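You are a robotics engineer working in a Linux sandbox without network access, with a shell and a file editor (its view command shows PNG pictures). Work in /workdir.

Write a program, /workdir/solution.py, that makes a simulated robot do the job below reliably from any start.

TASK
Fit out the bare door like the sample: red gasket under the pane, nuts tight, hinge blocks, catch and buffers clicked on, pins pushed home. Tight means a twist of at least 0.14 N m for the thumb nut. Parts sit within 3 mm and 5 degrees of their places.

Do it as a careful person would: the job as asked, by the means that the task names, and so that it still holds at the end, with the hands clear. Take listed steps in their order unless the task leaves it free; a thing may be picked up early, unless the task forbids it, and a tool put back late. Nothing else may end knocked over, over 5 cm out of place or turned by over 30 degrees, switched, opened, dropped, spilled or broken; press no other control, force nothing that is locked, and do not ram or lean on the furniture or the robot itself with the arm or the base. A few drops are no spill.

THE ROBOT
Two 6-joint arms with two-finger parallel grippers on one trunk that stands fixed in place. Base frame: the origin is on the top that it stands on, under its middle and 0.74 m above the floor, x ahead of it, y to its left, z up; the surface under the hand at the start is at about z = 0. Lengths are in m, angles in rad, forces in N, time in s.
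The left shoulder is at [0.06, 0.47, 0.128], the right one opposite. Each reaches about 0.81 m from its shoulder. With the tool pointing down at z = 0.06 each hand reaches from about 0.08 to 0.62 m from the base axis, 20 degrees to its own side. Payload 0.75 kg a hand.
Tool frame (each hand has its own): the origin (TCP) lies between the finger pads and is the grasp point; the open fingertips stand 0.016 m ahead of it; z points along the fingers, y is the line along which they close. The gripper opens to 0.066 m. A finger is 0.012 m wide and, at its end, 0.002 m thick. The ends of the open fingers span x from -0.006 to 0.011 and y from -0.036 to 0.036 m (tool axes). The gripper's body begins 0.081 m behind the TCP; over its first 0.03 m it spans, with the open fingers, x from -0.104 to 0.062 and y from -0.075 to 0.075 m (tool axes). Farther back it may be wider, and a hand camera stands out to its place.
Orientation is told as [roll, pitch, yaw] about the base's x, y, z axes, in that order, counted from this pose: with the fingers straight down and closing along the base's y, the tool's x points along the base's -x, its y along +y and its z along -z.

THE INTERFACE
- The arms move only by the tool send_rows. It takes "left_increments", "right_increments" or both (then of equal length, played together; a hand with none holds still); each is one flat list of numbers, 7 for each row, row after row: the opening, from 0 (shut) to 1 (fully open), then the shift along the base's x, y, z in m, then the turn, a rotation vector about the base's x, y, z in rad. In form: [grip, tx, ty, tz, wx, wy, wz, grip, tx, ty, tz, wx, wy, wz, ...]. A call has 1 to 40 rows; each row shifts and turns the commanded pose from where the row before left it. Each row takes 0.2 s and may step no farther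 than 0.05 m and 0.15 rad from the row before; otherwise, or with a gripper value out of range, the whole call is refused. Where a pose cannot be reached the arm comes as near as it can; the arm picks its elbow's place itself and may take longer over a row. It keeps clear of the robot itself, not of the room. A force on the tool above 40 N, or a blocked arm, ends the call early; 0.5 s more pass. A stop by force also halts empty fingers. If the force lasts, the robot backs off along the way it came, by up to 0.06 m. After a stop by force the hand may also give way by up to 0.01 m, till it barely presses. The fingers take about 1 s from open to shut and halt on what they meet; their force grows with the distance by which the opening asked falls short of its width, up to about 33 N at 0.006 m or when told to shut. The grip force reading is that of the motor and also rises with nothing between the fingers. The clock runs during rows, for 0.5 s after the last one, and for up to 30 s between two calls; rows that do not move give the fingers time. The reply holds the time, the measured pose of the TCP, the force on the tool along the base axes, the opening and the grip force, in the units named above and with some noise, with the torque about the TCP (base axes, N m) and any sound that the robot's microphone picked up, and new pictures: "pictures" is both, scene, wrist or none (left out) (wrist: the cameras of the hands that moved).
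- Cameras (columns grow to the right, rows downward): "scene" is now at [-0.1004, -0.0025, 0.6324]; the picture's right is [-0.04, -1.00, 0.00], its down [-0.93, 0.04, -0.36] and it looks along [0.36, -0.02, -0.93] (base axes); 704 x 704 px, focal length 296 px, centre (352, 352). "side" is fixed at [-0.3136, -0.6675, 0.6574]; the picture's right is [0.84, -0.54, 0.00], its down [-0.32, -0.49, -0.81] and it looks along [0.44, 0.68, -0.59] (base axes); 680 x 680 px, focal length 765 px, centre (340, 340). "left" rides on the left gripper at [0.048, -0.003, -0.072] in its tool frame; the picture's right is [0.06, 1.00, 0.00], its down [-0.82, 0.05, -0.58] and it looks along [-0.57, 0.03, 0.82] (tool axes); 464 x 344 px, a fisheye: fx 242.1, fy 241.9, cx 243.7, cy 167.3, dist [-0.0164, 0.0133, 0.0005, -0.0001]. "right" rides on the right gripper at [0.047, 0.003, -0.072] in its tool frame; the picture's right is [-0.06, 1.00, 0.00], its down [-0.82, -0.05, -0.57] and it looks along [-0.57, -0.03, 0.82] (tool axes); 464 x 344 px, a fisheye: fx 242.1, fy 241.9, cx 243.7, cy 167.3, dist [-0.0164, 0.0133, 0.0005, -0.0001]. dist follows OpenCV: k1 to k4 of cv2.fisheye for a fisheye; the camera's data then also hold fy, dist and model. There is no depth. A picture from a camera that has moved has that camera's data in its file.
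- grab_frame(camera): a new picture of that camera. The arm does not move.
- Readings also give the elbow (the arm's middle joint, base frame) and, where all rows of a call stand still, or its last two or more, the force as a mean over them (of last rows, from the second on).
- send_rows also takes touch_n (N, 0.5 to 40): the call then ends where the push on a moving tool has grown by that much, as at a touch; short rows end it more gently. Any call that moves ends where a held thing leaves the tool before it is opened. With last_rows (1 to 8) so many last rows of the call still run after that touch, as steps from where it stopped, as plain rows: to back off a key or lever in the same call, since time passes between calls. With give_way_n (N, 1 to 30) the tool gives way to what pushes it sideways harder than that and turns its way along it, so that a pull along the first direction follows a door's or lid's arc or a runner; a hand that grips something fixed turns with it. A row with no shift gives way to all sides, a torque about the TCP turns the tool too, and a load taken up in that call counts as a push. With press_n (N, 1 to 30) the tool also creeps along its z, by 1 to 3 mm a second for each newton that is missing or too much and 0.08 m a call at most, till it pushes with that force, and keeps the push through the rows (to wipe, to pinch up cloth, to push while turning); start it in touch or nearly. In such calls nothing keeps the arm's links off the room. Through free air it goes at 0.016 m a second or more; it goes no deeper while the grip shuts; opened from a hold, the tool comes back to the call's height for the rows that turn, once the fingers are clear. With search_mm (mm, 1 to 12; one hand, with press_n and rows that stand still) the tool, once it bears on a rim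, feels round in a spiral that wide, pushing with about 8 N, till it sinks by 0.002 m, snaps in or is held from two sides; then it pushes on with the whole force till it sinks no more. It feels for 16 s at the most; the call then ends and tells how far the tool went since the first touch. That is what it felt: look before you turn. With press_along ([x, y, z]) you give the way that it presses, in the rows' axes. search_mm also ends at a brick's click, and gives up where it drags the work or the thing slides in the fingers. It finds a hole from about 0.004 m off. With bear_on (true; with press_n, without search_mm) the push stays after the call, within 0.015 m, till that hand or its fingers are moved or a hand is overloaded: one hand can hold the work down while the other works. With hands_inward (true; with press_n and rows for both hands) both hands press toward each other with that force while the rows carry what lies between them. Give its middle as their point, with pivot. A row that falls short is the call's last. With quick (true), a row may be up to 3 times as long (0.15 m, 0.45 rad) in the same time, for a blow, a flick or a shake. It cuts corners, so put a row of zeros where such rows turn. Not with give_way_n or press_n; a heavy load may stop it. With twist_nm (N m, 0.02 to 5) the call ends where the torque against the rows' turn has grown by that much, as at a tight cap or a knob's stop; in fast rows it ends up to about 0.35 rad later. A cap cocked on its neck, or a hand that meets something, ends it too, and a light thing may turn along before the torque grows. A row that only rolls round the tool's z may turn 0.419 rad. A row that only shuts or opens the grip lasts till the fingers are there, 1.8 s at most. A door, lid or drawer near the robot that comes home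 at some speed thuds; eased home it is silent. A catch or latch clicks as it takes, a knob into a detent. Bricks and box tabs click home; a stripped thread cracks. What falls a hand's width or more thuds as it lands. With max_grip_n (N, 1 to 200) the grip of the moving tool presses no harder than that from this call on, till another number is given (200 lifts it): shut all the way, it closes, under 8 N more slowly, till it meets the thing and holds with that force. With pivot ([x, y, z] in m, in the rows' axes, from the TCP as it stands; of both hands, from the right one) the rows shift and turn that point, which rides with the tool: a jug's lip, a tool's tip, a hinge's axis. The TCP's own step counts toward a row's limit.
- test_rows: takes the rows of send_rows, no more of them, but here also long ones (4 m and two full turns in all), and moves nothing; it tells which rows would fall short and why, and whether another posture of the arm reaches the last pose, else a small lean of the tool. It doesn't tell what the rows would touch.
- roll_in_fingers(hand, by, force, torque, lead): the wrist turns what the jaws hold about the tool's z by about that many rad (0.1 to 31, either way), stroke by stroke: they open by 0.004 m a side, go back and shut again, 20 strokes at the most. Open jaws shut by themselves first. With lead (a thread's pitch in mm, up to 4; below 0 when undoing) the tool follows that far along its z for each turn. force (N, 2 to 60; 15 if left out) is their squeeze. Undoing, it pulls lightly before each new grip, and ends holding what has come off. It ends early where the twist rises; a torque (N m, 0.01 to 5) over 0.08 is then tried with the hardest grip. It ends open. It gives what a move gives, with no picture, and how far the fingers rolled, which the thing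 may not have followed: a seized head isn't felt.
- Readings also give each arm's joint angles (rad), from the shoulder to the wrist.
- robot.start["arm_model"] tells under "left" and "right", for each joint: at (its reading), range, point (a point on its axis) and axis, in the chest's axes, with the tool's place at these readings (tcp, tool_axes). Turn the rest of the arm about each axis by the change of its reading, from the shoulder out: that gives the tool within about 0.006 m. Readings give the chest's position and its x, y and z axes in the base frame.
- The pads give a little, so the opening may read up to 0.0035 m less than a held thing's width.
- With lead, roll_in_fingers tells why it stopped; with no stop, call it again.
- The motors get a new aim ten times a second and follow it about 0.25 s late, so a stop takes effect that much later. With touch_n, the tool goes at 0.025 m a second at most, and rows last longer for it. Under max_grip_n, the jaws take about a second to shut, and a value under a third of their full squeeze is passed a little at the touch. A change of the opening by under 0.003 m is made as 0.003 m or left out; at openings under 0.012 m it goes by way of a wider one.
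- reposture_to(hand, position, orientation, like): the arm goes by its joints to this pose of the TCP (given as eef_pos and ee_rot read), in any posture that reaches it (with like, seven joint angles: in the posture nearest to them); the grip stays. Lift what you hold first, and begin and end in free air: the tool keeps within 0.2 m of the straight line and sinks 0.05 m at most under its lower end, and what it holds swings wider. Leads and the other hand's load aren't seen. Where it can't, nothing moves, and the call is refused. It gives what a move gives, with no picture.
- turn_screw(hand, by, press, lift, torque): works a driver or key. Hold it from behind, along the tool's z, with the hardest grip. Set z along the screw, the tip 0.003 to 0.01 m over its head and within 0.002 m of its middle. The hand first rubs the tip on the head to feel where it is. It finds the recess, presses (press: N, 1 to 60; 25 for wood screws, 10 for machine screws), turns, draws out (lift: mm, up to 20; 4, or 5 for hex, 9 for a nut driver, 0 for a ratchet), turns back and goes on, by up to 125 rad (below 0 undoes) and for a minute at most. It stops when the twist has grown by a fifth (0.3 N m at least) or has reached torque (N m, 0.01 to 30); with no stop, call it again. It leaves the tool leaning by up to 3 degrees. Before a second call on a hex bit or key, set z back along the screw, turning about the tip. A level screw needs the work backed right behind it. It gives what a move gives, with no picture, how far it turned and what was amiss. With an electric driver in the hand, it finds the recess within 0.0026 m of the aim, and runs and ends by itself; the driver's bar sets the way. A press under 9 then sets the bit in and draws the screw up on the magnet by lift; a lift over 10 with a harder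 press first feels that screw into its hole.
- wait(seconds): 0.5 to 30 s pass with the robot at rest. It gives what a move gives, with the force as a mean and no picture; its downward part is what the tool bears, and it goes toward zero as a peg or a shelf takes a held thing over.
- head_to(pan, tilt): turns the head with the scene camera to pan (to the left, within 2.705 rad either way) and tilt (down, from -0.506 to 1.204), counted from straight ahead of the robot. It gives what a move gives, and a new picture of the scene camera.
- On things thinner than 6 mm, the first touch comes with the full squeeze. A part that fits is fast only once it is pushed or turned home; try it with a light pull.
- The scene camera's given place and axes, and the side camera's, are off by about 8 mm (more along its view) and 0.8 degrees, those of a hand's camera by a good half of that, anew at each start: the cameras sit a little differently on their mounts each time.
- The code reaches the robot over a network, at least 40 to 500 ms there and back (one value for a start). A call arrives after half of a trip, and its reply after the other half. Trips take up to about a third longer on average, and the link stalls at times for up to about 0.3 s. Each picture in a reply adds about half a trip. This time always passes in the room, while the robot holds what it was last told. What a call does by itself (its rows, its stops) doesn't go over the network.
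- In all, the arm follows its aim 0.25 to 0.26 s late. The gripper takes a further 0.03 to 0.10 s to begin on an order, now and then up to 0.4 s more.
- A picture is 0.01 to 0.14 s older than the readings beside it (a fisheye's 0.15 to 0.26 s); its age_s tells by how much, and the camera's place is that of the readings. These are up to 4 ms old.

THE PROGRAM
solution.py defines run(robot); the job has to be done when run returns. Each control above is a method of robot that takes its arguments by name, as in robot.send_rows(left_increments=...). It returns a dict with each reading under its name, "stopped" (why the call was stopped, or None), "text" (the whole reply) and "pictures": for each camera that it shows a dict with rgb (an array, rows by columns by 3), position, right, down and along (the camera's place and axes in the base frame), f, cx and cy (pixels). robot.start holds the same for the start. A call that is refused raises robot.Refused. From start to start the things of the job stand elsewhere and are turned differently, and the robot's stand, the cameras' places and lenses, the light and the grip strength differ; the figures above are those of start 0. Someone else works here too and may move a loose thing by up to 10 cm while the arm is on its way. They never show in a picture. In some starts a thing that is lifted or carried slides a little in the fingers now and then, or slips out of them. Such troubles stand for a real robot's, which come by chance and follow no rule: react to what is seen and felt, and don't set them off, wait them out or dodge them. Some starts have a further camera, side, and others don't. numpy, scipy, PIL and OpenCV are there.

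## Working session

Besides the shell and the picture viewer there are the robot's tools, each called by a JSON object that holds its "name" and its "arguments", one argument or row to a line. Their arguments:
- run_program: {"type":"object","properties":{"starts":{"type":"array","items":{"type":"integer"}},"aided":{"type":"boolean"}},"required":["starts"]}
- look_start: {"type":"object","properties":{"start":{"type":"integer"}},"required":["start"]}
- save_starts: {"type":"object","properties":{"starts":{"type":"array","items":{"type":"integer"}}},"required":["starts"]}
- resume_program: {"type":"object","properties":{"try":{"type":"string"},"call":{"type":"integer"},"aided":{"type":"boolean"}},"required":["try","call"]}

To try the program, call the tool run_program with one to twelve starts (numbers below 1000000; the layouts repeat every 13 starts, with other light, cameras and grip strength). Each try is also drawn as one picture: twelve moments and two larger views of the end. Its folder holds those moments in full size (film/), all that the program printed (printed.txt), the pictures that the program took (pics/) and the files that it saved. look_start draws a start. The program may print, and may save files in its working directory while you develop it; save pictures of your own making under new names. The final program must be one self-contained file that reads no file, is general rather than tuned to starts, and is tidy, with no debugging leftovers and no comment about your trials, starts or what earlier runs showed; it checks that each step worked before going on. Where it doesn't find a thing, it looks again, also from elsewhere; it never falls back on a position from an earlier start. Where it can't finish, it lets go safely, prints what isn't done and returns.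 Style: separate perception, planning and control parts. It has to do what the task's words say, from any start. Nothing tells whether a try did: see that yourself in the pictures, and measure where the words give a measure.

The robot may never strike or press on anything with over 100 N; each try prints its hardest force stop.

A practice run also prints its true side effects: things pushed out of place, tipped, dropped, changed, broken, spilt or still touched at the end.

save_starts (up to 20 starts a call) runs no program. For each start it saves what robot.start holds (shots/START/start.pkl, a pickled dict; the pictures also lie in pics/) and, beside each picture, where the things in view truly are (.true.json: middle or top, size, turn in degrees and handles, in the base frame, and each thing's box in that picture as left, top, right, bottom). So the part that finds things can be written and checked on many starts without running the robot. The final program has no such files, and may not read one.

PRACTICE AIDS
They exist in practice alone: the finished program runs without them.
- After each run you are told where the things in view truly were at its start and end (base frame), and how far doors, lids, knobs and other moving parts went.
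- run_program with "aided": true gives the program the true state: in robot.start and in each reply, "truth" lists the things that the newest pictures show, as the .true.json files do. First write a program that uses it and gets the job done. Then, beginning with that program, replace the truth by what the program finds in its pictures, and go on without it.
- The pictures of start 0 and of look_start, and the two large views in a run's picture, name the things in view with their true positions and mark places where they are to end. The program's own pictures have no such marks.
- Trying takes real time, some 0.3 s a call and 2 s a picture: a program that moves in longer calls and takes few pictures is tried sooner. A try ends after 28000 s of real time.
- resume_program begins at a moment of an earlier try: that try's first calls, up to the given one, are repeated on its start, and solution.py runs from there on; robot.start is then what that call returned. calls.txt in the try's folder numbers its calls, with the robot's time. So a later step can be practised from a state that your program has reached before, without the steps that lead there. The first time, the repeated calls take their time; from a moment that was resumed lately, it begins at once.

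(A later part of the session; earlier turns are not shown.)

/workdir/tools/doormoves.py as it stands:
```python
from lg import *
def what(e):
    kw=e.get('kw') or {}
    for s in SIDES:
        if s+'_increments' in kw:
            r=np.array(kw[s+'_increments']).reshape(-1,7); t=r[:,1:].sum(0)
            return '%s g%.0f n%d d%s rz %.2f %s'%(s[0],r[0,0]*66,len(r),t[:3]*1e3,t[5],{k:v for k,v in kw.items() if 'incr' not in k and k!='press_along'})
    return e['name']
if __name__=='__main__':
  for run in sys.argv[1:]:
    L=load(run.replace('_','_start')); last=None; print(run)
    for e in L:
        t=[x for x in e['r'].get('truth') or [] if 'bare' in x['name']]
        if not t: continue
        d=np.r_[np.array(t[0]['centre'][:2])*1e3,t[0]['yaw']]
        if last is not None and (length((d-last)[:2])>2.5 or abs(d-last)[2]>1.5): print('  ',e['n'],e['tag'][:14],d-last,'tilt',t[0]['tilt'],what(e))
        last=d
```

{"name": "run_program", "arguments": {
  "starts": [41,42,43,44,45,46,47,48,49,50,51,53],
  "aided": true
}}

```text
start 41: the program ran to its end; ended at 1457 s after 860 calls; force stops 0; side effects: none; picture: runs/016_start41/film.png
truly, at the start (base frame, m): bare housing door middle [0.177, 0.019, 0.016], turned -71.0 degrees; window gasket middle [0.174, 0.273, 0.018], turned -97.0 degrees; laser window pane middle [0.257, 0.262, 0.019], turned -97.0 degrees; glazing bar middle [0.005, 0.163, 0.004], turned -100.0 degrees; glazing bar middle [0.092, 0.256, 0.004], turned -95.0 degrees; hinge pin middle [0.291, -0.256, 0.02], turned 118.0 degrees; hinge pin middle [0.332, -0.25, 0.02], turned 106.0 degrees; thumb nut middle [0.03, -0.164, 0.007], turned -88.0 degrees; thumb nut middle [0.003, -0.247, 0.007], turned -105.0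 degrees; thumb nut middle [0.06, -0.219, 0.007], turned -75.0 degrees; thumb nut middle [-0.013, -0.293, 0.007], turned -64.0 degrees; hinge block middle [0.202, -0.168, 0.016], turned -113.0 degrees; hinge block middle [0.216, -0.302, 0.016], turned -86.0 degrees; magnetic catch middle [0.169, -0.273, 0.009], turned -75.0 degrees; rubber buffer middle [0.018, -0.079, 0.009], turned -99.0 degrees; rubber buffer middle [0.122, -0.178, 0.009], turned -109.0 degrees
truly, at the end (base frame, m): bare housing door middle [0.169, 0.007, 0.016], turned -74.0 degrees; window gasket middle [0.169, 0.007, 0.004], turned -74.0 degrees; laser window pane middle [0.17, 0.007, 0.009], turned -74.0 degrees; glazing bar middle [0.199, 0.016, 0.016], turned -74.0 degrees; glazing bar middle [0.14, -0.001, 0.016], turned -74.0 degrees; hinge pin middle [0.247, -0.074, 0.026], turned -164.0 degrees; hinge pin middle [0.192, 0.117, 0.026], turned -164.0 degrees; thumb nut middle [0.149, -0.036, 0.027], turned 95.0 degrees; thumb nut middle [0.189, 0.05, 0.027], turned 62.0 degrees; thumb nut middle [0.209, -0.019, 0.027], turned 23.0 degrees; thumb nut middle [0.13, 0.034, 0.027], turned 90.0 degrees; hinge block middle [0.246, -0.073, 0.018], turned -74.0 degrees; hinge block middle [0.193, 0.116, 0.018], turned 106.0 degrees; magnetic catch middle [0.115, -0.008, 0.011], turned -74.0 degrees; rubber buffer middle [0.198, -0.093, 0.011], turned 116.0 degrees; rubber buffer middle [0.141, 0.107, 0.011], turned 148.0 degrees
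The door is fitted out.

start 42: the program ran to its end; ended at 2106 s after 1387 calls; force stops 0; side effects: none; picture: runs/016_start42/film.png
truly, at the start (base frame, m): bare housing door middle [0.185, 0.094, 0.016], turned -100.0 degrees; window gasket middle [0.264, 0.327, 0.018], turned -85.0 degrees; laser window pane middle [0.347, 0.334, 0.019], turned -85.0 degrees; glazing bar middle [0.012, 0.209, 0.004], turned -78.0 degrees; glazing bar middle [0.094, 0.311, 0.004], turned -113.0 degrees; hinge pin middle [0.355, -0.178, 0.02], turned 89.0 degrees; hinge pin middle [0.394, -0.192, 0.02], turned 77.0 degrees; thumb nut middle [-0.01, -0.096, 0.007], turned -108.0 degrees; thumb nut middle [0.047, -0.098, 0.007], turned -75.0 degrees; thumb nut middle [0.028, -0.145, 0.007], turned -57.0 degrees; thumb nut middle [0.059, -0.224, 0.007], turned -106.0 degrees; hinge block middle [0.261, -0.12, 0.016], turned -86.0 degrees; hinge block middle [0.102, -0.114, 0.016], turned -78.0 degrees; magnetic catch middle [0.153, -0.221, 0.009], turned -93.0 degrees; rubber buffer middle [0.139, -0.09, 0.009], turned -57.0 degrees; rubber buffer middle [0.082, -0.181, 0.009], turned -92.0 degrees
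truly, at the end (base frame, m): bare housing door middle [0.185, 0.094, 0.016], turned -98.0 degrees; window gasket middle [0.185, 0.093, 0.004], turned -99.0 degrees; laser window pane middle [0.185, 0.094, 0.009], turned -99.0 degrees; glazing bar middle [0.155, 0.098, 0.016], turned -99.0 degrees; glazing bar middle [0.216, 0.089, 0.016], turned -99.0 degrees; hinge pin middle [0.251, 0.184, 0.026], turned -8.0 degrees; hinge pin middle [0.177, 0.068, 0.017], turned -178.0 degrees; thumb nut middle [0.149, 0.063, 0.027], turned -131.0 degrees; thumb nut middle [0.221, 0.125, 0.027], turned 173.0 degrees; thumb nut middle [0.16, 0.134, 0.027], turned -164.0 degrees; thumb nut middle [0.21, 0.054, 0.027], turned 27.0 degrees; hinge block middle [0.222, -0.011, 0.018], turned -98.0 degrees; hinge block middle [0.251, 0.183, 0.018], turned 81.0 degrees; magnetic catch middle [0.129, 0.102, 0.011], turned -98.0 degrees; rubber buffer middle [0.2, 0.197, 0.011], turned 2.0 degrees; rubber buffer middle [0.17, -0.009, 0.011], turned -101.0 degrees
The hinge pin at (80, 52) mm on the door: no hand can hold the door down.
The hinge pin at (80, 52) mm on the door: no hand can hold the door down.
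The hinge pin at (80, 52) mm on the door: no hand can hold the door down.
The hinge pin at (80, 52) mm on the door: no hand can hold the door down.
The hinge pin at (80, 52) mm on the door: no hand can hold the door down.
The hinge pin at (80, 52) mm on the door: no hand can hold the door down.
The hinge pin at (80, 52) mm on the door: no hand can hold the door down.
The hinge pin at (80, 52) mm on the door: no hand can hold the door down.
The hinge pin at (80, 52) mm on the door: no hand can hold the door down.
The hinge pin at (80, 52) mm on the door: no hand can hold the door down.
Stopped: the hinge pin at (80, 52) mm on the door could not be fitted.
Not done: hinge pin at (80, 52) mm on the door

start 43: the program ran to its end; ended at 1803 s after 912 calls; force stops 0; side effects: none; picture: runs/016_start43/film.png
truly, at the start (base frame, m): bare housing door middle [0.151, 0.055, 0.016], turned -98.0 degrees; window gasket middle [0.231, 0.344, 0.018], turned -115.0 degrees; laser window pane middle [0.307, 0.308, 0.019], turned -115.0 degrees; glazing bar middle [0.014, 0.3, 0.004], turned -120.0 degrees; glazing bar middle [0.092, 0.283, 0.004], turned -99.0 degrees; hinge pin middle [0.335, -0.18, 0.02], turned 64.0 degrees; hinge pin middle [0.364, -0.209, 0.02], turned 52.0 degrees; thumb nut middle [0.007, -0.105, 0.007], turned -89.0 degrees; thumb nut middle [0.053, -0.116, 0.007], turned -79.0 degrees; thumb nut middle [-0.002, -0.158, 0.007], turned -116.0 degrees; thumb nut middle [-0.007, -0.321, 0.007], turned -84.0 degrees; hinge block middle [0.293, -0.094, 0.016], turned -91.0 degrees; hinge block middle [0.191, -0.191, 0.016], turned -103.0 degrees; magnetic catch middle [0.149, -0.247, 0.009], turned -112.0 degrees; rubber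 buffer middle [0.033, -0.067, 0.009], turned -82.0 degrees; rubber buffer middle [0.076, -0.221, 0.009], turned -125.0 degrees
truly, at the end (base frame, m): bare housing door middle [0.147, 0.053, 0.016], turned -102.0 degrees; window gasket middle [0.147, 0.053, 0.004], turned -102.0 degrees; laser window pane middle [0.147, 0.053, 0.009], turned -102.0 degrees; glazing bar middle [0.117, 0.059, 0.016], turned -102.0 degrees; glazing bar middle [0.178, 0.046, 0.016], turned -102.0 degrees; hinge pin middle [0.218, 0.139, 0.026], turned -11.0 degrees; hinge pin middle [0.178, -0.054, 0.026], turned -11.0 degrees; thumb nut middle [0.185, 0.082, 0.027], turned 60.0 degrees; thumb nut middle [0.11, 0.024, 0.027], turned 123.0 degrees; thumb nut middle [0.17, 0.012, 0.027], turned -11.0 degrees; thumb nut middle [0.124, 0.095, 0.027], turned 6.0 degrees; hinge block middle [0.178, -0.053, 0.018], turned -101.0 degrees; hinge block middle [0.218, 0.139, 0.018], turned 79.0 degrees; magnetic catch middle [0.091, 0.065, 0.011], turned -102.0 degrees; rubber buffer middle [0.117, 0.165, 0.011], turned -60.0 degrees; rubber buffer middle [0.126, -0.049, 0.011], turned 131.0 degrees
The door is fitted out.

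start 44: the program ran to its end; ended at 2176 s after 1152 calls; force stops 1, the hardest at 44 N; side effects: none; picture: runs/016_start44/film.png
truly, at the start (base frame, m): bare housing door middle [0.158, -0.026, 0.016], turned -102.0 degrees; window gasket middle [0.163, 0.233, 0.018], turned -89.0 degrees; laser window pane middle [0.247, 0.234, 0.019], turned -89.0 degrees; glazing bar middle [-0.01, 0.268, 0.004], turned -103.0 degrees; glazing bar middle [0.066, 0.194, 0.004], turned -116.0 degrees; hinge pin middle [0.239, -0.252, 0.02], turned 99.0 degrees; hinge pin middle [0.279, -0.259, 0.02], turned 87.0 degrees; thumb nut middle [0.027, -0.113, 0.007], turned -99.0 degrees; thumb nut middle [0.01, -0.215, 0.007], turned -74.0 degrees; thumb nut middle [0.046, -0.283, 0.007], turned -98.0 degrees; thumb nut middle [0.044, -0.34, 0.007], turned -54.0 degrees; hinge block middle [0.137, -0.194, 0.016], turned -62.0 degrees; hinge block middle [0.185, -0.303, 0.016], turned -100.0 degrees; magnetic catch middle [0.149, -0.367, 0.009], turned -80.0 degrees; rubber buffer middle [0.052, -0.194, 0.009], turned -73.0 degrees; rubber buffer middle [0.039, -0.149, 0.009], turned -84.0 degrees
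truly, at the end (base frame, m): bare housing door middle [0.169, 0.014, 0.016], turned -91.0 degrees; window gasket middle [0.169, 0.014, 0.004], turned -91.0 degrees; laser window pane middle [0.17, 0.013, 0.009], turned -91.0 degrees; glazing bar middle [0.2, 0.014, 0.016], turned -91.0 degrees; glazing bar middle [0.138, 0.014, 0.016], turned -91.0 degrees; hinge pin middle [0.238, -0.25, 0.02], turned -175.0 degrees; hinge pin middle [0.223, 0.093, 0.026], turned -10.0 degrees; thumb nut middle [0.137, -0.022, 0.027], turned 67.0 degrees; thumb nut middle [0.201, 0.049, 0.027], turned 114.0 degrees; thumb nut middle [0.199, -0.023, 0.027], turned -6.0 degrees; thumb nut middle [0.139, 0.05, 0.027], turned 84.0 degrees; hinge block middle [0.219, -0.086, 0.018], turned -92.0 degrees; hinge block middle [0.223, 0.11, 0.018], turned -91.0 degrees; magnetic catch middle [0.112, 0.015, 0.011], turned 89.0 degrees; rubber buffer middle [0.119, 0.119, 0.011], turned 3.0 degrees; rubber buffer middle [0.171, 0.117, 0.011], turned -172.0 degrees
The pane at (0, 0) mm on the door: it does not lie in its place.
The hinge pin at (-80, 52) mm on the door: it does not go home.
The hinge pin at (-80, 52) mm on the door: it does not go home.
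The hinge pin at (-80, 52) mm on the door: it does not go home.
The hinge pin at (-80, 52) mm on the door: it does not go home.
The hinge pin at (-80, 52) mm on the door: it does not go home.
The hinge pin at (-80, 52) mm on the door: it does not go home.
The hinge pin at (-80, 52) mm on the door: it does not go home.
The hinge pin at (-80, 52) mm on the door: it does not go home.
The hinge pin at (-80, 52) mm on the door: it does not go home.
The hinge pin at (-80, 52) mm on the door: it does not go home.
Stopped: the hinge pin at (-80, 52) mm on the door could not be fitted.
Not done: hinge pin at (-80, 52) mm on the door; hinge pin at (80, 52) mm on the door

start 45: the program ran to its end; ended at 1883 s after 1201 calls; force stops 0; side effects: none; picture: runs/016_start45/film.png
truly, at the start (base frame, m): bare housing door middle [0.199, 0.06, 0.016], turned -112.0 degrees; window gasket middle [0.289, 0.321, 0.018], turned -97.0 degrees; laser window pane middle [0.373, 0.311, 0.019], turned -97.0 degrees; glazing bar middle [0.007, 0.197, 0.004], turned -94.0 degrees; glazing bar middle [0.154, 0.271, 0.004], turned -101.0 degrees; hinge pin middle [0.349, -0.175, 0.02], turned 87.0 degrees; hinge pin middle [0.387, -0.191, 0.02], turned 75.0 degrees; thumb nut middle [-0.018, -0.175, 0.007], turned -96.0 degrees; thumb nut middle [0.052, -0.199, 0.007], turned -105.0 degrees; thumb nut middle [0.042, -0.257, 0.007], turned -116.0 degrees; thumb nut middle [-0.003, -0.351, 0.007], turned -76.0 degrees; hinge block middle [0.27, -0.173, 0.016], turned -120.0 degrees; hinge block middle [0.149, -0.12, 0.016], turned -125.0 degrees; magnetic catch middle [0.144, -0.255, 0.009], turned -77.0 degrees; rubber buffer middle [0.161, -0.181, 0.009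], turned -102.0 degrees; rubber buffer middle [0.207, -0.184, 0.009], turned -120.0 degrees
truly, at the end (base frame, m): bare housing door middle [0.195, 0.072, 0.016], turned -113.0 degrees; window gasket middle [0.194, 0.072, 0.004], turned -113.0 degrees; laser window pane middle [0.195, 0.071, 0.009], turned -113.0 degrees; glazing bar middle [0.167, 0.084, 0.016], turned -113.0 degrees; glazing bar middle [0.223, 0.059, 0.016], turned -114.0 degrees; hinge pin middle [0.282, 0.142, 0.026], turned -24.0 degrees; hinge pin middle [0.178, 0.053, 0.017], turned 159.0 degrees; thumb nut middle [0.209, 0.026, 0.027], turned 98.0 degrees; thumb nut middle [0.18, 0.117, 0.027], turned -158.0 degrees; thumb nut middle [0.237, 0.092, 0.027], turned -166.0 degrees; thumb nut middle [0.152, 0.051, 0.027], turned -175.0 degrees; hinge block middle [0.281, 0.141, 0.018], turned 66.0 degrees; hinge block middle [0.203, -0.039, 0.018], turned -113.0 degrees; magnetic catch middle [0.142, 0.094, 0.011], turned -114.0 degrees; rubber buffer middle [0.105, -0.003, 0.011], turned 173.0 degrees; rubber buffer middle [0.236, 0.167, 0.011], turned -51.0 degrees
The hinge pin at (80, 52) mm on the door: no hand can hold the door down.
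The hinge pin at (80, 52) mm on the door: no hand can hold the door down.
The hinge pin at (80, 52) mm on the door: no hand can hold the door down.
The hinge pin at (80, 52) mm on the door: no hand can hold the door down.
The hinge pin at (80, 52) mm on the door: no hand can hold the door down.
The hinge pin at (80, 52) mm on the door: no hand can hold the door down.
The hinge pin at (80, 52) mm on the door: no hand can hold the door down.
The hinge pin at (80, 52) mm on the door: no hand can hold the door down.
The hinge pin at (80, 52) mm on the door: no hand can hold the door down.
The hinge pin at (80, 52) mm on the door: no hand can hold the door down.
Stopped: the hinge pin at (80, 52) mm on the door could not be fitted.
Not done: hinge pin at (80, 52) mm on the door

start 46: the program ran to its end; ended at 1735 s after 965 calls; force stops 2, the hardest at 47 N; side effects: none; picture: runs/016_start46/film.png
truly, at the start (base frame, m): bare housing door middle [0.217, 0.053, 0.016], turned -79.0 degrees; window gasket middle [0.211, 0.304, 0.018], turned -79.0 degrees; laser window pane middle [0.293, 0.32, 0.019], turned -79.0 degrees; glazing bar middle [0.005, 0.224, 0.004], turned -88.0 degrees; glazing bar middle [0.046, 0.191, 0.004], turned -92.0 degrees; hinge pin middle [0.284, -0.216, 0.02], turned 107.0 degrees; hinge pin middle [0.325, -0.218, 0.02], turned 95.0 degrees; thumb nut middle [0.02, -0.096, 0.007], turned -90.0 degrees; thumb nut middle [0.061, -0.215, 0.007], turned -86.0 degrees; thumb nut middle [-0.017, -0.194, 0.007], turned -90.0 degrees; thumb nut middle [0.057, -0.268, 0.007], turned -93.0 degrees; hinge block middle [0.171, -0.15, 0.016], turned -99.0 degrees; hinge block middle [0.134, -0.157, 0.016], turned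 -99.0 degrees; magnetic catch middle [0.203, -0.335, 0.009], turned -111.0 degrees; rubber buffer middle [0.058, -0.15, 0.009], turned -94.0 degrees; rubber buffer middle [0.139, -0.246, 0.009], turned -118.0 degrees
truly, at the end (base frame, m): bare housing door middle [0.186, 0.058, 0.016], turned -76.0 degrees; window gasket middle [0.186, 0.058, 0.004], turned -76.0 degrees; laser window pane middle [0.186, 0.058, 0.009], turned -76.0 degrees; glazing bar middle [0.156, 0.05, 0.016], turned -77.0 degrees; glazing bar middle [0.217, 0.065, 0.016], turned -76.0 degrees; hinge pin middle [0.213, 0.166, 0.026], turned 14.0 degrees; hinge pin middle [0.26, -0.026, 0.026], turned 14.0 degrees; thumb nut middle [0.225, 0.03, 0.027], turned 44.0 degrees; thumb nut middle [0.208, 0.1, 0.027], turned -108.0 degrees; thumb nut middle [0.147, 0.085, 0.027], turned -28.0 degrees; thumb nut middle [0.164, 0.015, 0.027], turned 13.0 degrees; hinge block middle [0.26, -0.025, 0.018], turned -76.0 degrees; hinge block middle [0.213, 0.165, 0.018], turned 104.0 degrees; magnetic catch middle [0.131, 0.044, 0.011], turned -77.0 degrees; rubber buffer middle [0.162, 0.159, 0.011], turned -28.0 degrees; rubber buffer middle [0.16, -0.056, 0.011], turned 146.0 degrees
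The hinge pin at (-80, 52) mm on the door: the left hand was stopped: stopped in row 3 (left hand): the force on the tool passed its limit at 44 N (the readings are from after the stop) (hand on the other arm); the commanded pose is now the measured one.
The hinge pin at (-80, 52) mm on the door: it does not go home.
The door is fitted out.

start 47: the program ran to its end; ended at 1686 s after 929 calls; force stops 0; side effects: none; picture: runs/016_start47/film.png
truly, at the start (base frame, m): bare housing door middle [0.201, 0.033, 0.016], turned -122.0 degrees; window gasket middle [0.194, 0.303, 0.018], turned -108.0 degrees; laser window pane middle [0.273, 0.277, 0.019], turned -108.0 degrees; glazing bar middle [0.01, 0.211, 0.004], turned -107.0 degrees; glazing bar middle [0.077, 0.305, 0.004], turned -102.0 degrees; hinge pin middle [0.258, -0.259, 0.02], turned 86.0 degrees; hinge pin middle [0.296, -0.276, 0.02], turned 74.0 degrees; thumb nut middle [0.022, -0.103, 0.007], turned -103.0 degrees; thumb nut middle [0.119, -0.151, 0.007], turned -70.0 degrees; thumb nut middle [0.033, -0.255, 0.007], turned -81.0 degrees; thumb nut middle [0.016, -0.294, 0.007], turned -91.0 degrees; hinge block middle [0.153, -0.22, 0.016], turned -57.0 degrees; hinge block middle [0.171, -0.275, 0.016], turned -67.0 degrees; magnetic catch middle [0.183, -0.348, 0.009], turned -64.0 degrees; rubber buffer middle [0.192, -0.171, 0.009], turned -74.0 degrees; rubber buffer middle [-0.017, -0.18, 0.009], turned -113.0 degrees
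truly, at the end (base frame, m): bare housing door middle [0.192, 0.038, 0.016], turned -116.0 degrees; window gasket middle [0.192, 0.038, 0.004], turned -116.0 degrees; laser window pane middle [0.192, 0.038, 0.009], turned -116.0 degrees; glazing bar middle [0.22, 0.025, 0.016], turned -116.0 degrees; glazing bar middle [0.164, 0.051, 0.016], turned -117.0 degrees; hinge pin middle [0.282, 0.104, 0.026], turned 154.0 degrees; hinge pin middle [0.195, -0.074, 0.026], turned -26.0 degrees; thumb nut middle [0.18, 0.084, 0.027], turned 45.0 degrees; thumb nut middle [0.236, 0.056, 0.027], turned 140.0 degrees; thumb nut middle [0.204, -0.008, 0.027], turned 21.0 degrees; thumb nut middle [0.148, 0.019, 0.027], turned 53.0 degrees; hinge block middle [0.195, -0.073, 0.018], turned -116.0 degrees; hinge block middle [0.282, 0.103, 0.018], turned 64.0 degrees; magnetic catch middle [0.141, 0.063, 0.011], turned 63.0 degrees; rubber buffer middle [0.099, -0.033, 0.011], turned 46.0 degrees; rubber buffer middle [0.238, 0.131, 0.011], turned -50.0 degrees
The hinge pin at (-80, 52) mm on the door: it does not go home.
The hinge pin at (-80, 52) mm on the door: it does not go home.
The hinge pin at (-80, 52) mm on the door: it does not go home.
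The door is fitted out.

start 48: the program ran to its end; ended at 1520 s after 811 calls; force stops 0; side effects: none; picture: runs/016_start48/film.png
truly, at the start (base frame, m): bare housing door middle [0.194, 0.028, 0.016], turned -82.0 degrees; window gasket middle [0.218, 0.357, 0.018], turned -97.0 degrees; laser window pane middle [0.302, 0.347, 0.019], turned -97.0 degrees; glazing bar middle [-0.017, 0.337, 0.004], turned -96.0 degrees; glazing bar middle [0.068, 0.259, 0.004], turned -60.0 degrees; hinge pin middle [0.277, -0.197, 0.02], turned 89.0 degrees; hinge pin middle [0.315, -0.211, 0.02], turned 77.0 degrees; thumb nut middle [0.043, -0.085, 0.007], turned -72.0 degrees; thumb nut middle [0.029, -0.158, 0.007], turned -73.0 degrees; thumb nut middle [0.008, -0.213, 0.007], turned -117.0 degrees; thumb nut middle [0.032, -0.255, 0.007], turned -84.0 degrees; hinge block middle [0.147, -0.147, 0.016], turned -105.0 degrees; hinge block middle [0.173, -0.195, 0.016], turned -98.0 degrees; magnetic catch middle [0.263, -0.339, 0.009], turned -59.0 degrees; rubber buffer middle [-0.005, -0.091, 0.009], turned -122.0 degrees; rubber buffer middle [0.091, -0.156, 0.009], turned -101.0 degrees
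truly, at the end (base frame, m): bare housing door middle [0.187, 0.021, 0.016], turned -83.0 degrees; window gasket middle [0.188, 0.021, 0.004], turned -83.0 degrees; laser window pane middle [0.187, 0.021, 0.009], turned -83.0 degrees; glazing bar middle [0.218, 0.024, 0.016], turned -83.0 degrees; glazing bar middle [0.157, 0.017, 0.016], turned -83.0 degrees; hinge pin middle [0.227, 0.125, 0.026], turned 7.0 degrees; hinge pin middle [0.25, -0.071, 0.026], turned 8.0 degrees; thumb nut middle [0.16, -0.018, 0.027], turned 40.0 degrees; thumb nut middle [0.222, -0.011, 0.027], turned 43.0 degrees; thumb nut middle [0.152, 0.053, 0.027], turned -38.0 degrees; thumb nut middle [0.214, 0.06, 0.027], turned -63.0 degrees; hinge block middle [0.227, 0.124, 0.018], turned -83.0 degrees; hinge block middle [0.25, -0.07, 0.018], turned -83.0 degrees; magnetic catch middle [0.13, 0.014, 0.011], turned -84.0 degrees; rubber buffer middle [0.123, 0.118, 0.011], turned 172.0 degrees; rubber buffer middle [0.147, -0.088, 0.011], turned -14.0 degrees
The buffer at (-104, -52) mm on the door: the right hand falls short.
The door is fitted out.

start 49: the program ran to its end; ended at 1722 s after 971 calls; force stops 0; side effects: none; picture: runs/016_start49/film.png
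truly, at the start (base frame, m): bare housing door middle [0.184, 0.044, 0.016], turned -115.0 degrees; window gasket middle [0.205, 0.355, 0.018], turned -83.0 degrees; laser window pane middle [0.288, 0.366, 0.019], turned -83.0 degrees; glazing bar middle [-0.008, 0.319, 0.004], turned -92.0 degrees; glazing bar middle [0.083, 0.285, 0.004], turned -50.0 degrees; hinge pin middle [0.246, -0.182, 0.02], turned 123.0 degrees; hinge pin middle [0.286, -0.173, 0.02], turned 111.0 degrees; thumb nut middle [0.038, -0.145, 0.007], turned -95.0 degrees; thumb nut middle [0.006, -0.191, 0.007], turned -92.0 degrees; thumb nut middle [0.055, -0.247, 0.007], turned -55.0 degrees; thumb nut middle [0.029, -0.291, 0.007], turned -106.0 degrees; hinge block middle [0.177, -0.163, 0.016], turned -85.0 degrees; hinge block middle [0.163, -0.227, 0.016], turned -112.0 degrees; magnetic catch middle [0.275, -0.313, 0.009], turned -65.0 degrees; rubber buffer middle [-0.004, -0.121, 0.009], turned -57.0 degrees; rubber buffer middle [0.116, -0.158, 0.009], turned -114.0 degrees
truly, at the end (base frame, m): bare housing door middle [0.165, 0.041, 0.016], turned -109.0 degrees; window gasket middle [0.165, 0.042, 0.004], turned -109.0 degrees; laser window pane middle [0.166, 0.041, 0.009], turned -109.0 degrees; glazing bar middle [0.195, 0.031, 0.016], turned -109.0 degrees; glazing bar middle [0.136, 0.051, 0.016], turned -109.0 degrees; hinge pin middle [0.246, 0.118, 0.026], turned 161.0 degrees; hinge pin middle [0.183, -0.069, 0.026], turned -19.0 degrees; thumb nut middle [0.147, 0.085, 0.027], turned 130.0 degrees; thumb nut middle [0.206, 0.065, 0.027], turned -126.0 degrees; thumb nut middle [0.124, 0.017, 0.027], turned 180.0 degrees; thumb nut middle [0.183, -0.003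, 0.027], turned 51.0 degrees; hinge block middle [0.183, -0.068, 0.018], turned -109.0 degrees; hinge block middle [0.246, 0.117, 0.018], turned 71.0 degrees; magnetic catch middle [0.111, 0.06, 0.011], turned 72.0 degrees; rubber buffer middle [0.082, -0.04, 0.011], turned -129.0 degrees; rubber buffer middle [0.149, 0.157, 0.011], turned -61.0 degrees
The door is fitted out.

start 50: the program ran to its end; ended at 1940 s after 953 calls; force stops 2, the hardest at 46 N; side effects: none; picture: runs/016_start50/film.png
truly, at the start (base frame, m): bare housing door middle [0.166, 0.041, 0.016], turned -73.0 degrees; window gasket middle [0.195, 0.307, 0.018], turned -61.0 degrees; laser window pane middle [0.269, 0.348, 0.019], turned -61.0 degrees; glazing bar middle [-0.008, 0.219, 0.004], turned -86.0 degrees; glazing bar middle [0.051, 0.32, 0.004], turned -106.0 degrees; hinge pin middle [0.247, -0.197, 0.02], turned 106.0 degrees; hinge pin middle [0.288, -0.2, 0.02], turned 94.0 degrees; thumb nut middle [-0.016, -0.152, 0.007], turned -109.0 degrees; thumb nut middle [0.049, -0.13, 0.007], turned -111.0 degrees; thumb nut middle [0.027, -0.219, 0.007], turned -93.0 degrees; thumb nut middle [-0.012, -0.25, 0.007], turned -73.0 degrees; hinge block middle [0.132, -0.176, 0.016], turned -104.0 degrees; hinge block middle [0.185, -0.136, 0.016], turned -116.0 degrees; magnetic catch middle [0.036, -0.313, 0.009], turned -65.0 degrees; rubber buffer middle [0.177, -0.2, 0.009], turned -124.0 degrees; rubber buffer middle [0.078, -0.186, 0.009], turned -74.0 degrees
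truly, at the end (base frame, m): bare housing door middle [0.162, 0.025, 0.016], turned -78.0 degrees; window gasket middle [0.162, 0.025, 0.004], turned -78.0 degrees; laser window pane middle [0.163, 0.025, 0.009], turned -78.0 degrees; glazing bar middle [0.192, 0.032, 0.016], turned -78.0 degrees; glazing bar middle [0.132, 0.019, 0.016], turned -78.0 degrees; hinge pin middle [0.191, 0.133, 0.026], turned -168.0 degrees; hinge pin middle [0.234, -0.06, 0.026], turned 12.0 degrees; thumb nut middle [0.2, -0.003, 0.027], turned -35.0 degrees; thumb nut middle [0.14, -0.017, 0.027], turned 75.0 degrees; thumb nut middle [0.124, 0.054, 0.027], turned 131.0 degrees; thumb nut middle [0.185, 0.067, 0.027], turned 102.0 degrees; hinge block middle [0.234, -0.059, 0.018], turned -78.0 degrees; hinge block middle [0.192, 0.132, 0.018], turned -78.0 degrees; magnetic catch middle [0.106, 0.013, 0.011], turned 102.0 degrees; rubber buffer middle [0.134, -0.087, 0.011], turned 159.0 degrees; rubber buffer middle [0.184, -0.076, 0.011], turned -61.0 degrees
The pane at (0, 0) mm on the door: it does not go in.
The pane at (0, 0) mm on the door: it does not go in.
The hinge pin at (80, 52) mm on the door: the right hand was stopped: stopped in row 2 (left hand): the force on the tool passed its limit at 46 N (the readings are from after the stop); the commanded pose is now the measured one.
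The door is fitted out.

start 51: the program ran to its end; ended at 2067 s after 1172 calls; force stops 0; side effects: none; picture: runs/016_start51/film.png
truly, at the start (base frame, m): bare housing door middle [0.198, 0.048, 0.016], turned -94.0 degrees; window gasket middle [0.261, 0.327, 0.018], turned -67.0 degrees; laser window pane middle [0.339, 0.36, 0.019], turned -67.0 degrees; glazing bar middle [0.127, 0.271, 0.004], turned -88.0 degrees; glazing bar middle [0.057, 0.183, 0.004], turned -72.0 degrees; hinge pin middle [0.234, -0.193, 0.02], turned 134.0 degrees; hinge pin middle [0.272, -0.176, 0.02], turned 122.0 degrees; thumb nut middle [0.081, -0.096, 0.007], turned -68.0 degrees; thumb nut middle [0.026, -0.106, 0.007], turned -104.0 degrees; thumb nut middle [0.036, -0.185, 0.007], turned -86.0 degrees; thumb nut middle [0.049, -0.336, 0.007], turned -88.0 degrees; hinge block middle [0.152, -0.194, 0.016], turned -103.0 degrees; hinge block middle [0.151, -0.24, 0.016], turned -102.0 degrees; magnetic catch middle [0.132, -0.361, 0.009], turned -71.0 degrees; rubber buffer middle [0.062, -0.058, 0.009], turned -107.0 degrees; rubber buffer middle [-0.006, -0.155, 0.009], turned -62.0 degrees
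truly, at the end (base frame, m): bare housing door middle [0.189, 0.048, 0.016], turned -98.0 degrees; window gasket middle [0.189, 0.048, 0.004], turned -98.0 degrees; laser window pane middle [0.189, 0.048, 0.009], turned -98.0 degrees; glazing bar middle [0.22, 0.044, 0.016], turned -98.0 degrees; glazing bar middle [0.159, 0.053, 0.016], turned -98.0 degrees; hinge pin middle [0.254, 0.139, 0.026], turned 172.0 degrees; hinge pin middle [0.227, -0.057, 0.026], turned 172.0 degrees; thumb nut middle [0.215, 0.008, 0.027], turned 48.0 degrees; thumb nut middle [0.225, 0.08, 0.027], turned -10.0 degrees; thumb nut middle [0.153, 0.017, 0.027], turned -113.0 degrees; thumb nut middle [0.163, 0.088, 0.027], turned -122.0 degrees; hinge block middle [0.254, 0.138, 0.018], turned -98.0 degrees; hinge block middle [0.227, -0.056, 0.018], turned -98.0 degrees; magnetic catch middle [0.133, 0.056, 0.011], turned 82.0 degrees; rubber buffer middle [0.152, 0.159, 0.011], turned -105.0 degrees; rubber buffer middle [0.123, -0.047, 0.011], turned 168.0 degrees
The thumb nut at (-36, 31) mm on the door: the right hand falls short.
The door is fitted out.

start 53: the program ran to its end; ended at 1706 s after 997 calls; force stops 0; side effects: none; picture: runs/016_start53/film.png
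truly, at the start (base frame, m): bare housing door middle [0.194, 0.075, 0.016], turned -111.0 degrees; window gasket middle [0.233, 0.345, 0.018], turned -91.0 degrees; laser window pane middle [0.317, 0.343, 0.019], turned -91.0 degrees; glazing bar middle [0.01, 0.279, 0.004], turned -107.0 degrees; glazing bar middle [0.124, 0.333, 0.004], turned -63.0 degrees; hinge pin middle [0.248, -0.2, 0.02], turned 70.0 degrees; hinge pin middle [0.28, -0.226, 0.02], turned 58.0 degrees; thumb nut middle [0.047, -0.167, 0.007], turned -96.0 degrees; thumb nut middle [0.049, -0.08, 0.007], turned -113.0 degrees; thumb nut middle [0.041, -0.209, 0.007], turned -115.0 degrees; thumb nut middle [0.028, -0.311, 0.007], turned -110.0 degrees; hinge block middle [0.236, -0.096, 0.016], turned -83.0 degrees; hinge block middle [0.153, -0.207, 0.016], turned -87.0 degrees; magnetic catch middle [0.149, -0.34, 0.009], turned -97.0 degrees; rubber buffer middle [0.105, -0.095, 0.009], turned -55.0 degrees; rubber buffer middle [0.092, -0.222, 0.009], turned -83.0 degrees
truly, at the end (base frame, m): bare housing door middle [0.186, 0.078, 0.016], turned -111.0 degrees; window gasket middle [0.186, 0.078, 0.004], turned -111.0 degrees; laser window pane middle [0.186, 0.079, 0.009], turned -111.0 degrees; glazing bar middle [0.215, 0.067, 0.016], turned -111.0 degrees; glazing bar middle [0.157, 0.09, 0.016], turned -111.0 degrees; hinge pin middle [0.27, 0.153, 0.026], turned 159.0 degrees; hinge pin middle [0.199, -0.032, 0.026], turned -20.0 degrees; thumb nut middle [0.228, 0.101, 0.027], turned 130.0 degrees; thumb nut middle [0.17, 0.123, 0.027], turned 161.0 degrees; thumb nut middle [0.144, 0.056, 0.027], turned -139.0 degrees; thumb nut middle [0.202, 0.034, 0.027], turned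 -57.0 degrees; hinge block middle [0.2, -0.032, 0.018], turned -111.0 degrees; hinge block middle [0.269, 0.152, 0.018], turned 69.0 degrees; magnetic catch middle [0.133, 0.099, 0.011], turned -111.0 degrees; rubber buffer middle [0.174, 0.194, 0.011], turned -11.0 degrees; rubber buffer middle [0.223, 0.176, 0.011], turned -31.0 degrees
The door is fitted out.
```

```bash
cd /workdir && sed -n '/TAKE right hinge pin/,$p' runs/016_start44/notes.txt | grep -v "dip\|held |" | head -70 | cut -c1-200; ./py tools/doormoves.py 016_44
```

```text
[717 1301s] TAKE right hinge pin [ 260.2 -257.4   14.0]
[719 1305s]   locate hinge pin wood sur 0 share 0.98 17/18 1/1 5/5 2/2 18/18 11/11 1/3 51/51 1/1 11/11 3/3 52/52 [  0.3   0.1   0.0   0.0   0.0  49.9]
[720 1305s]   grasp turn 0 lean 0.0 crowd 0.03 1
[721 1310s]   locate hinge pin wood sur 7 share 0.90 16/19 0/3 0/1 0/3 14/19 4/4 6/6 4/4 49/49 2/2 11/12 0/2 49/49 [-0.5  0.2  0.0  0.0  0.0 -3.7]
[724 1314s]   gripped w 4.6 miss [ 0.9  0.9  1.6  6.2 -5.1 -1.7] F [-1.9 -1.2  1.8]
[725 1316s] PLACE right hinge pin at (-8, 0) mm on the door
[727 1321s]   door ok sur 1 share 0.92 15/18 54/62 55/55 [-0.5  0.5  0.2  0.4  1.0 -2.5]
[728 1323s]   door ok sur 1 share 0.95 15/19 50/52 46/46 [-0.2  0.2  0.1  0.2 -0.5  0.9]
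[729 1325s]   lower [-0.6 -1.0 18.3] F [ 0.8  1.4  1.9]
[730 1326s]   lower [ 0.0 -0.9 11.9] F [-0.7  0.6  1.7]
[731 1327s]   lower [-0.6  0.8  4.7] F [-0.2  1.2  2.1]
[732 1329s]   lower [ 0.2  0.2 -2.2] F [ 1.7  0.1  4.3]
[735 1337s] TAKE left hinge pin [164.1 -24.9  12.0]
[737 1343s]   locate hinge pin green sur 1 share 1.00 19/19 2/2 2/2 3/3 18/18 3/3 8/8 3/3 50/50 1/1 14/14 1/1 50/50 [  0.7  -1.6  -0.0  -0.0   0.0 -17.5]
[738 1343s]   grasp turn 0 lean 0.0 crowd 0.14 1
[739 1345s]   locate hinge pin green sur 2 share 0.98 18/19 3/3 1/1 4/4 17/18 3/3 7/7 4/4 49/49 0/1 13/14 1/1 50/50 [-0.4  0.7 -0.0 -0.0  0.0  1.7]
[742 1350s]   gripped w 4.9 miss [-0.3 -1.0  1.0  2.8 -0.2  6.6] F [-1.4  3.6  2.4]
[744 1351s] PLACE left hinge pin at (-80, 52) mm on the door
[746 1358s]   door ok sur 1 share 0.91 3/15 65/65 49/49 [-0.1  0.6 -0.2  0.7 -0.3 -1.1]
[747 1361s]   door ok sur 1 share 0.89 3/15 68/67 19/19 [-0.1  0.4  0.1  0.1 -0.3  1.1]
[749 1367s]   door ok sur 3 share 0.77 32/32 52/67 78/112 [-1.0  0.5  0.6  0.5  1.7 -0.7]
[753 1374s]   helper miss [  0.6  -1.7  -0.3  -9.9   4.6 -10.1] F [-1.6 -5.9  9.2]
[754 1377s]   > send_rows STOP:stopped in row 10 (right hand): the force on the tool passed its limit at 44 N (the readings are from after the stop); the commanded pose is now the measured one stopped
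[754 1377s]   helper miss [ -1.2  -5.9  -1.3 -58.8  18.1  -9.5] F [ 1.6  1.5  0.4]
[755 1378s]   door ok sur 5 share 0.87 1/14 71/71 17/17 [ 0.0  0.2  0.2 -0.5 -0.2 -0.8]
[759 1383s]   pin before [ 0.0  0.0] [-0.6  3.1 -2.1 12.9  7.7 -2.4] F [-2.9  4.7 -0.2]
[760 1385s]   pin touch [-1.3  0.7 -2.0 -8.5  9.0  3.8] F [-1.4  0.7  0.2]
[761 1388s]   shove 8 gone 16.4 [ 2.7 16.3 -3.3] F [  2.7 -12.8   0.4] helper [ 0.7  1.3  1.6]
[762 1390s]   shove 13 gone 35.3 [ 1.1 36.1 -2.8] F [ -0.9 -13.5   0.0] helper [-0.5  0.0  0.3]
[764 1394s]   door REJECTED sur 25 share 0.56 11/22 0/59 61/61 17/17 [ 0.0  0.0  0.0  0.0  0.0  0.0]
[764 1394s]   pin short [-2.0  5.8 -1.4]
[766 1398s]   door ok sur 30 share 0.96 17/26 69/69 114/116 38/38 [ 21.5   6.7  -0.2   0.3  -0.7 -64.3]
[769 1403s]   behind [-0.2  0.3 -6.9  7.2  7.1 -6.1] F [-2.0  3.2 16.2]
[770 1406s]   shove 12 gone 21.2 [-1.6 21.7 -7.4] F [-1.1 -8.2  6.2] helper [ 0.3 -0.4 -0.1]
[774 1414s]   door ok sur 2 share 1.00 9/9 38/38 108/108 82/82 [ 0.3 -0.1 -0.1  0.3 -4.3 -2.0]
[774 1414s]   SEATED shortfall 5.0
[775 1416s]   door ok sur 0 share 0.98 22/23 41/42 115/115 79/82 [-0.3  0.3 -0.1  0.1  0.1 -0.5]
[778 1423s]   behind [-0.1  0.4 -6.8  8.2  1.8 -1.9] F [-1.7  5.7 13.7]
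[779 1426s]   shove 14 gone 29.8 [ -5.0  31.1 -11.9] F [  0.4 -13.1   1.6] helper [-0.7 -0.1 -0.2]
[783 1434s]   door ok sur 15 share 0.99 13/13 35/36 111/111 82/83 [  6.6   1.6  -0.1   0.2  -4.4 -38.3]
[783 1434s]   SEATED shortfall 5.6
[784 1436s]   door ok sur 0 share 0.99 25/27 39/39 118/118 82/83 [ 0.0 -0.2 -0.1  0.0  0.0 -1.0]
[787 1443s]   behind [ 0.7  0.5 -7.0  7.9  4.6 -8.3] F [-2.7  4.3 14.0]
[788 1446s]   shove 18 gone 33.0 [-2.5 33.6 -9.4] F [  0.0 -13.5   3.5] helper [-0.3  0.8  0.5]
[792 1455s]   door ok sur 20 share 0.98 13/14 32/33 112/112 81/84 [  8.4   0.8  -0.1  -0.1  -4.3 -35.6]
[792 1455s]   SEATED shortfall 6.1
[792 1455s] TROUBLE it does not go home
[796 1463s]   door ok sur 0 share 0.97 36/45 40/41 124/124 85/85 [ 0.2 -0.5  0.0  0.1  0.4  0.4]
[798 1467s]   door ok sur 2 share 0.92 48/48 0/12 99/99 [ 0.1  1.4  0.0  0.1 -2.1  1.8]
[801 1472s]   helper miss [ -0.1  -1.9  -0.7 -14.2  -4.0  -4.3] F [-1.7 -3.3  9.1]
[802 1475s]   helper miss [ -0.4  -3.8  -0.5 -51.5   8.6  -6.8] F [ -7.2 -20.0  29.0]
[805 1482s]   behind [-0.9 -0.5 -7.0  8.1  1.3 -5.0] F [-1.1  5.8 17.5]
[806 1484s]   shove 12 gone 24.6 [ -6.1  25.3 -12.4] F [  3.0 -13.2  -0.4] helper [ -6.9 -17.1  27.0]
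[810 1493s]   door ok sur 1 share 0.97 8/9 35/37 108/108 79/83 [ 1.1 -0.1  0.0  1.0 -2.9 -3.6]
[810 1493s]   SEATED shortfall 5.2
[811 1495s]   door ok sur 0 share 0.99 22/22 42/42 115/115 80/82 [-0.1 -0.6 -0.1 -0.1 -0.8 -0.7]
[815 1503s]   behind [ 0.4  1.2 -7.2 16.9  5.8 -0.0] F [-2.6  5.8 16.5]
[816 1506s]   shove 14 gone 26.0 [-2.3 26.4 -6.9] F [-1.7 -9.7  8.4] helper [ -6.9 -13.6  27.1]
[820 1515s]   door ok sur 2 share 1.00 10/10 35/36 108/108 82/82 [ 0.8  0.2 -0.1  0.1 -3.5 -1.3]
[820 1515s]   SEATED shortfall 5.1
[821 1516s]   door ok sur 0 share 0.98 22/22 41/41 116/116 77/83 [-0.2 -0.3 -0.0  0.4 -0.0 -1.1]
[824 1523s]   behind [ 0.7  0.1 -7.2  3.8  4.2 -2.8] F [-1.7  5.2 15.8]
[825 1526s]   shove 18 gone 25.4 [-2.1 25.7 -4.0] F [  1.9 -20.0   4.6] helper [ -6.0 -12.0  26.4]
[829 1535s]   door ok sur 1 share 0.97 8/8 36/37 107/107 78/83 [ 0.9  0.6 -0.0  0.0 -2.8 -1.4]
[829 1535s]   SEATED shortfall 5.1
[829 1535s] TROUBLE it does not go home
[833 1541s]   door ok sur 0 share 0.96 34/43 47/48 124/124 83/84 [-0.3 -0.3 -0.1 -0.6 -0.3 -0.8]
[837 1545s]   door ok sur 2 share 0.93 49/49 0/11 99/99 [-0.0  1.2  0.0  0.0 -1.8  3.5]
[840 1550s]   helper miss [-0.1 -1.1 -0.8  0.2  5.6  0.9] F [-1.3 -3.9  9.4]
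[841 1552s]   helper miss [ -0.6  -2.9  -0.5 -36.0  13.6  -0.3] F [ -7.9 -18.7  28.9]
016_44
   762 place hinge pi [  2.0  16.0   3.0] tilt 0 l g0 n10 d[ 0.0  0.0  0.0] rz 0.00 {'press_n': 13}
   779 place hinge pi [ 1.0  5.0  1.0] tilt 0 l g0 n10 d[ 0.0  0.0  0.0] rz 0.00 {'press_n': 14}
   788 place hinge pi [ 2.0  6.0  1.0] tilt 0 l g0 n10 d[ 0.0  0.0  0.0] rz 0.00 {'press_n': 18}
```

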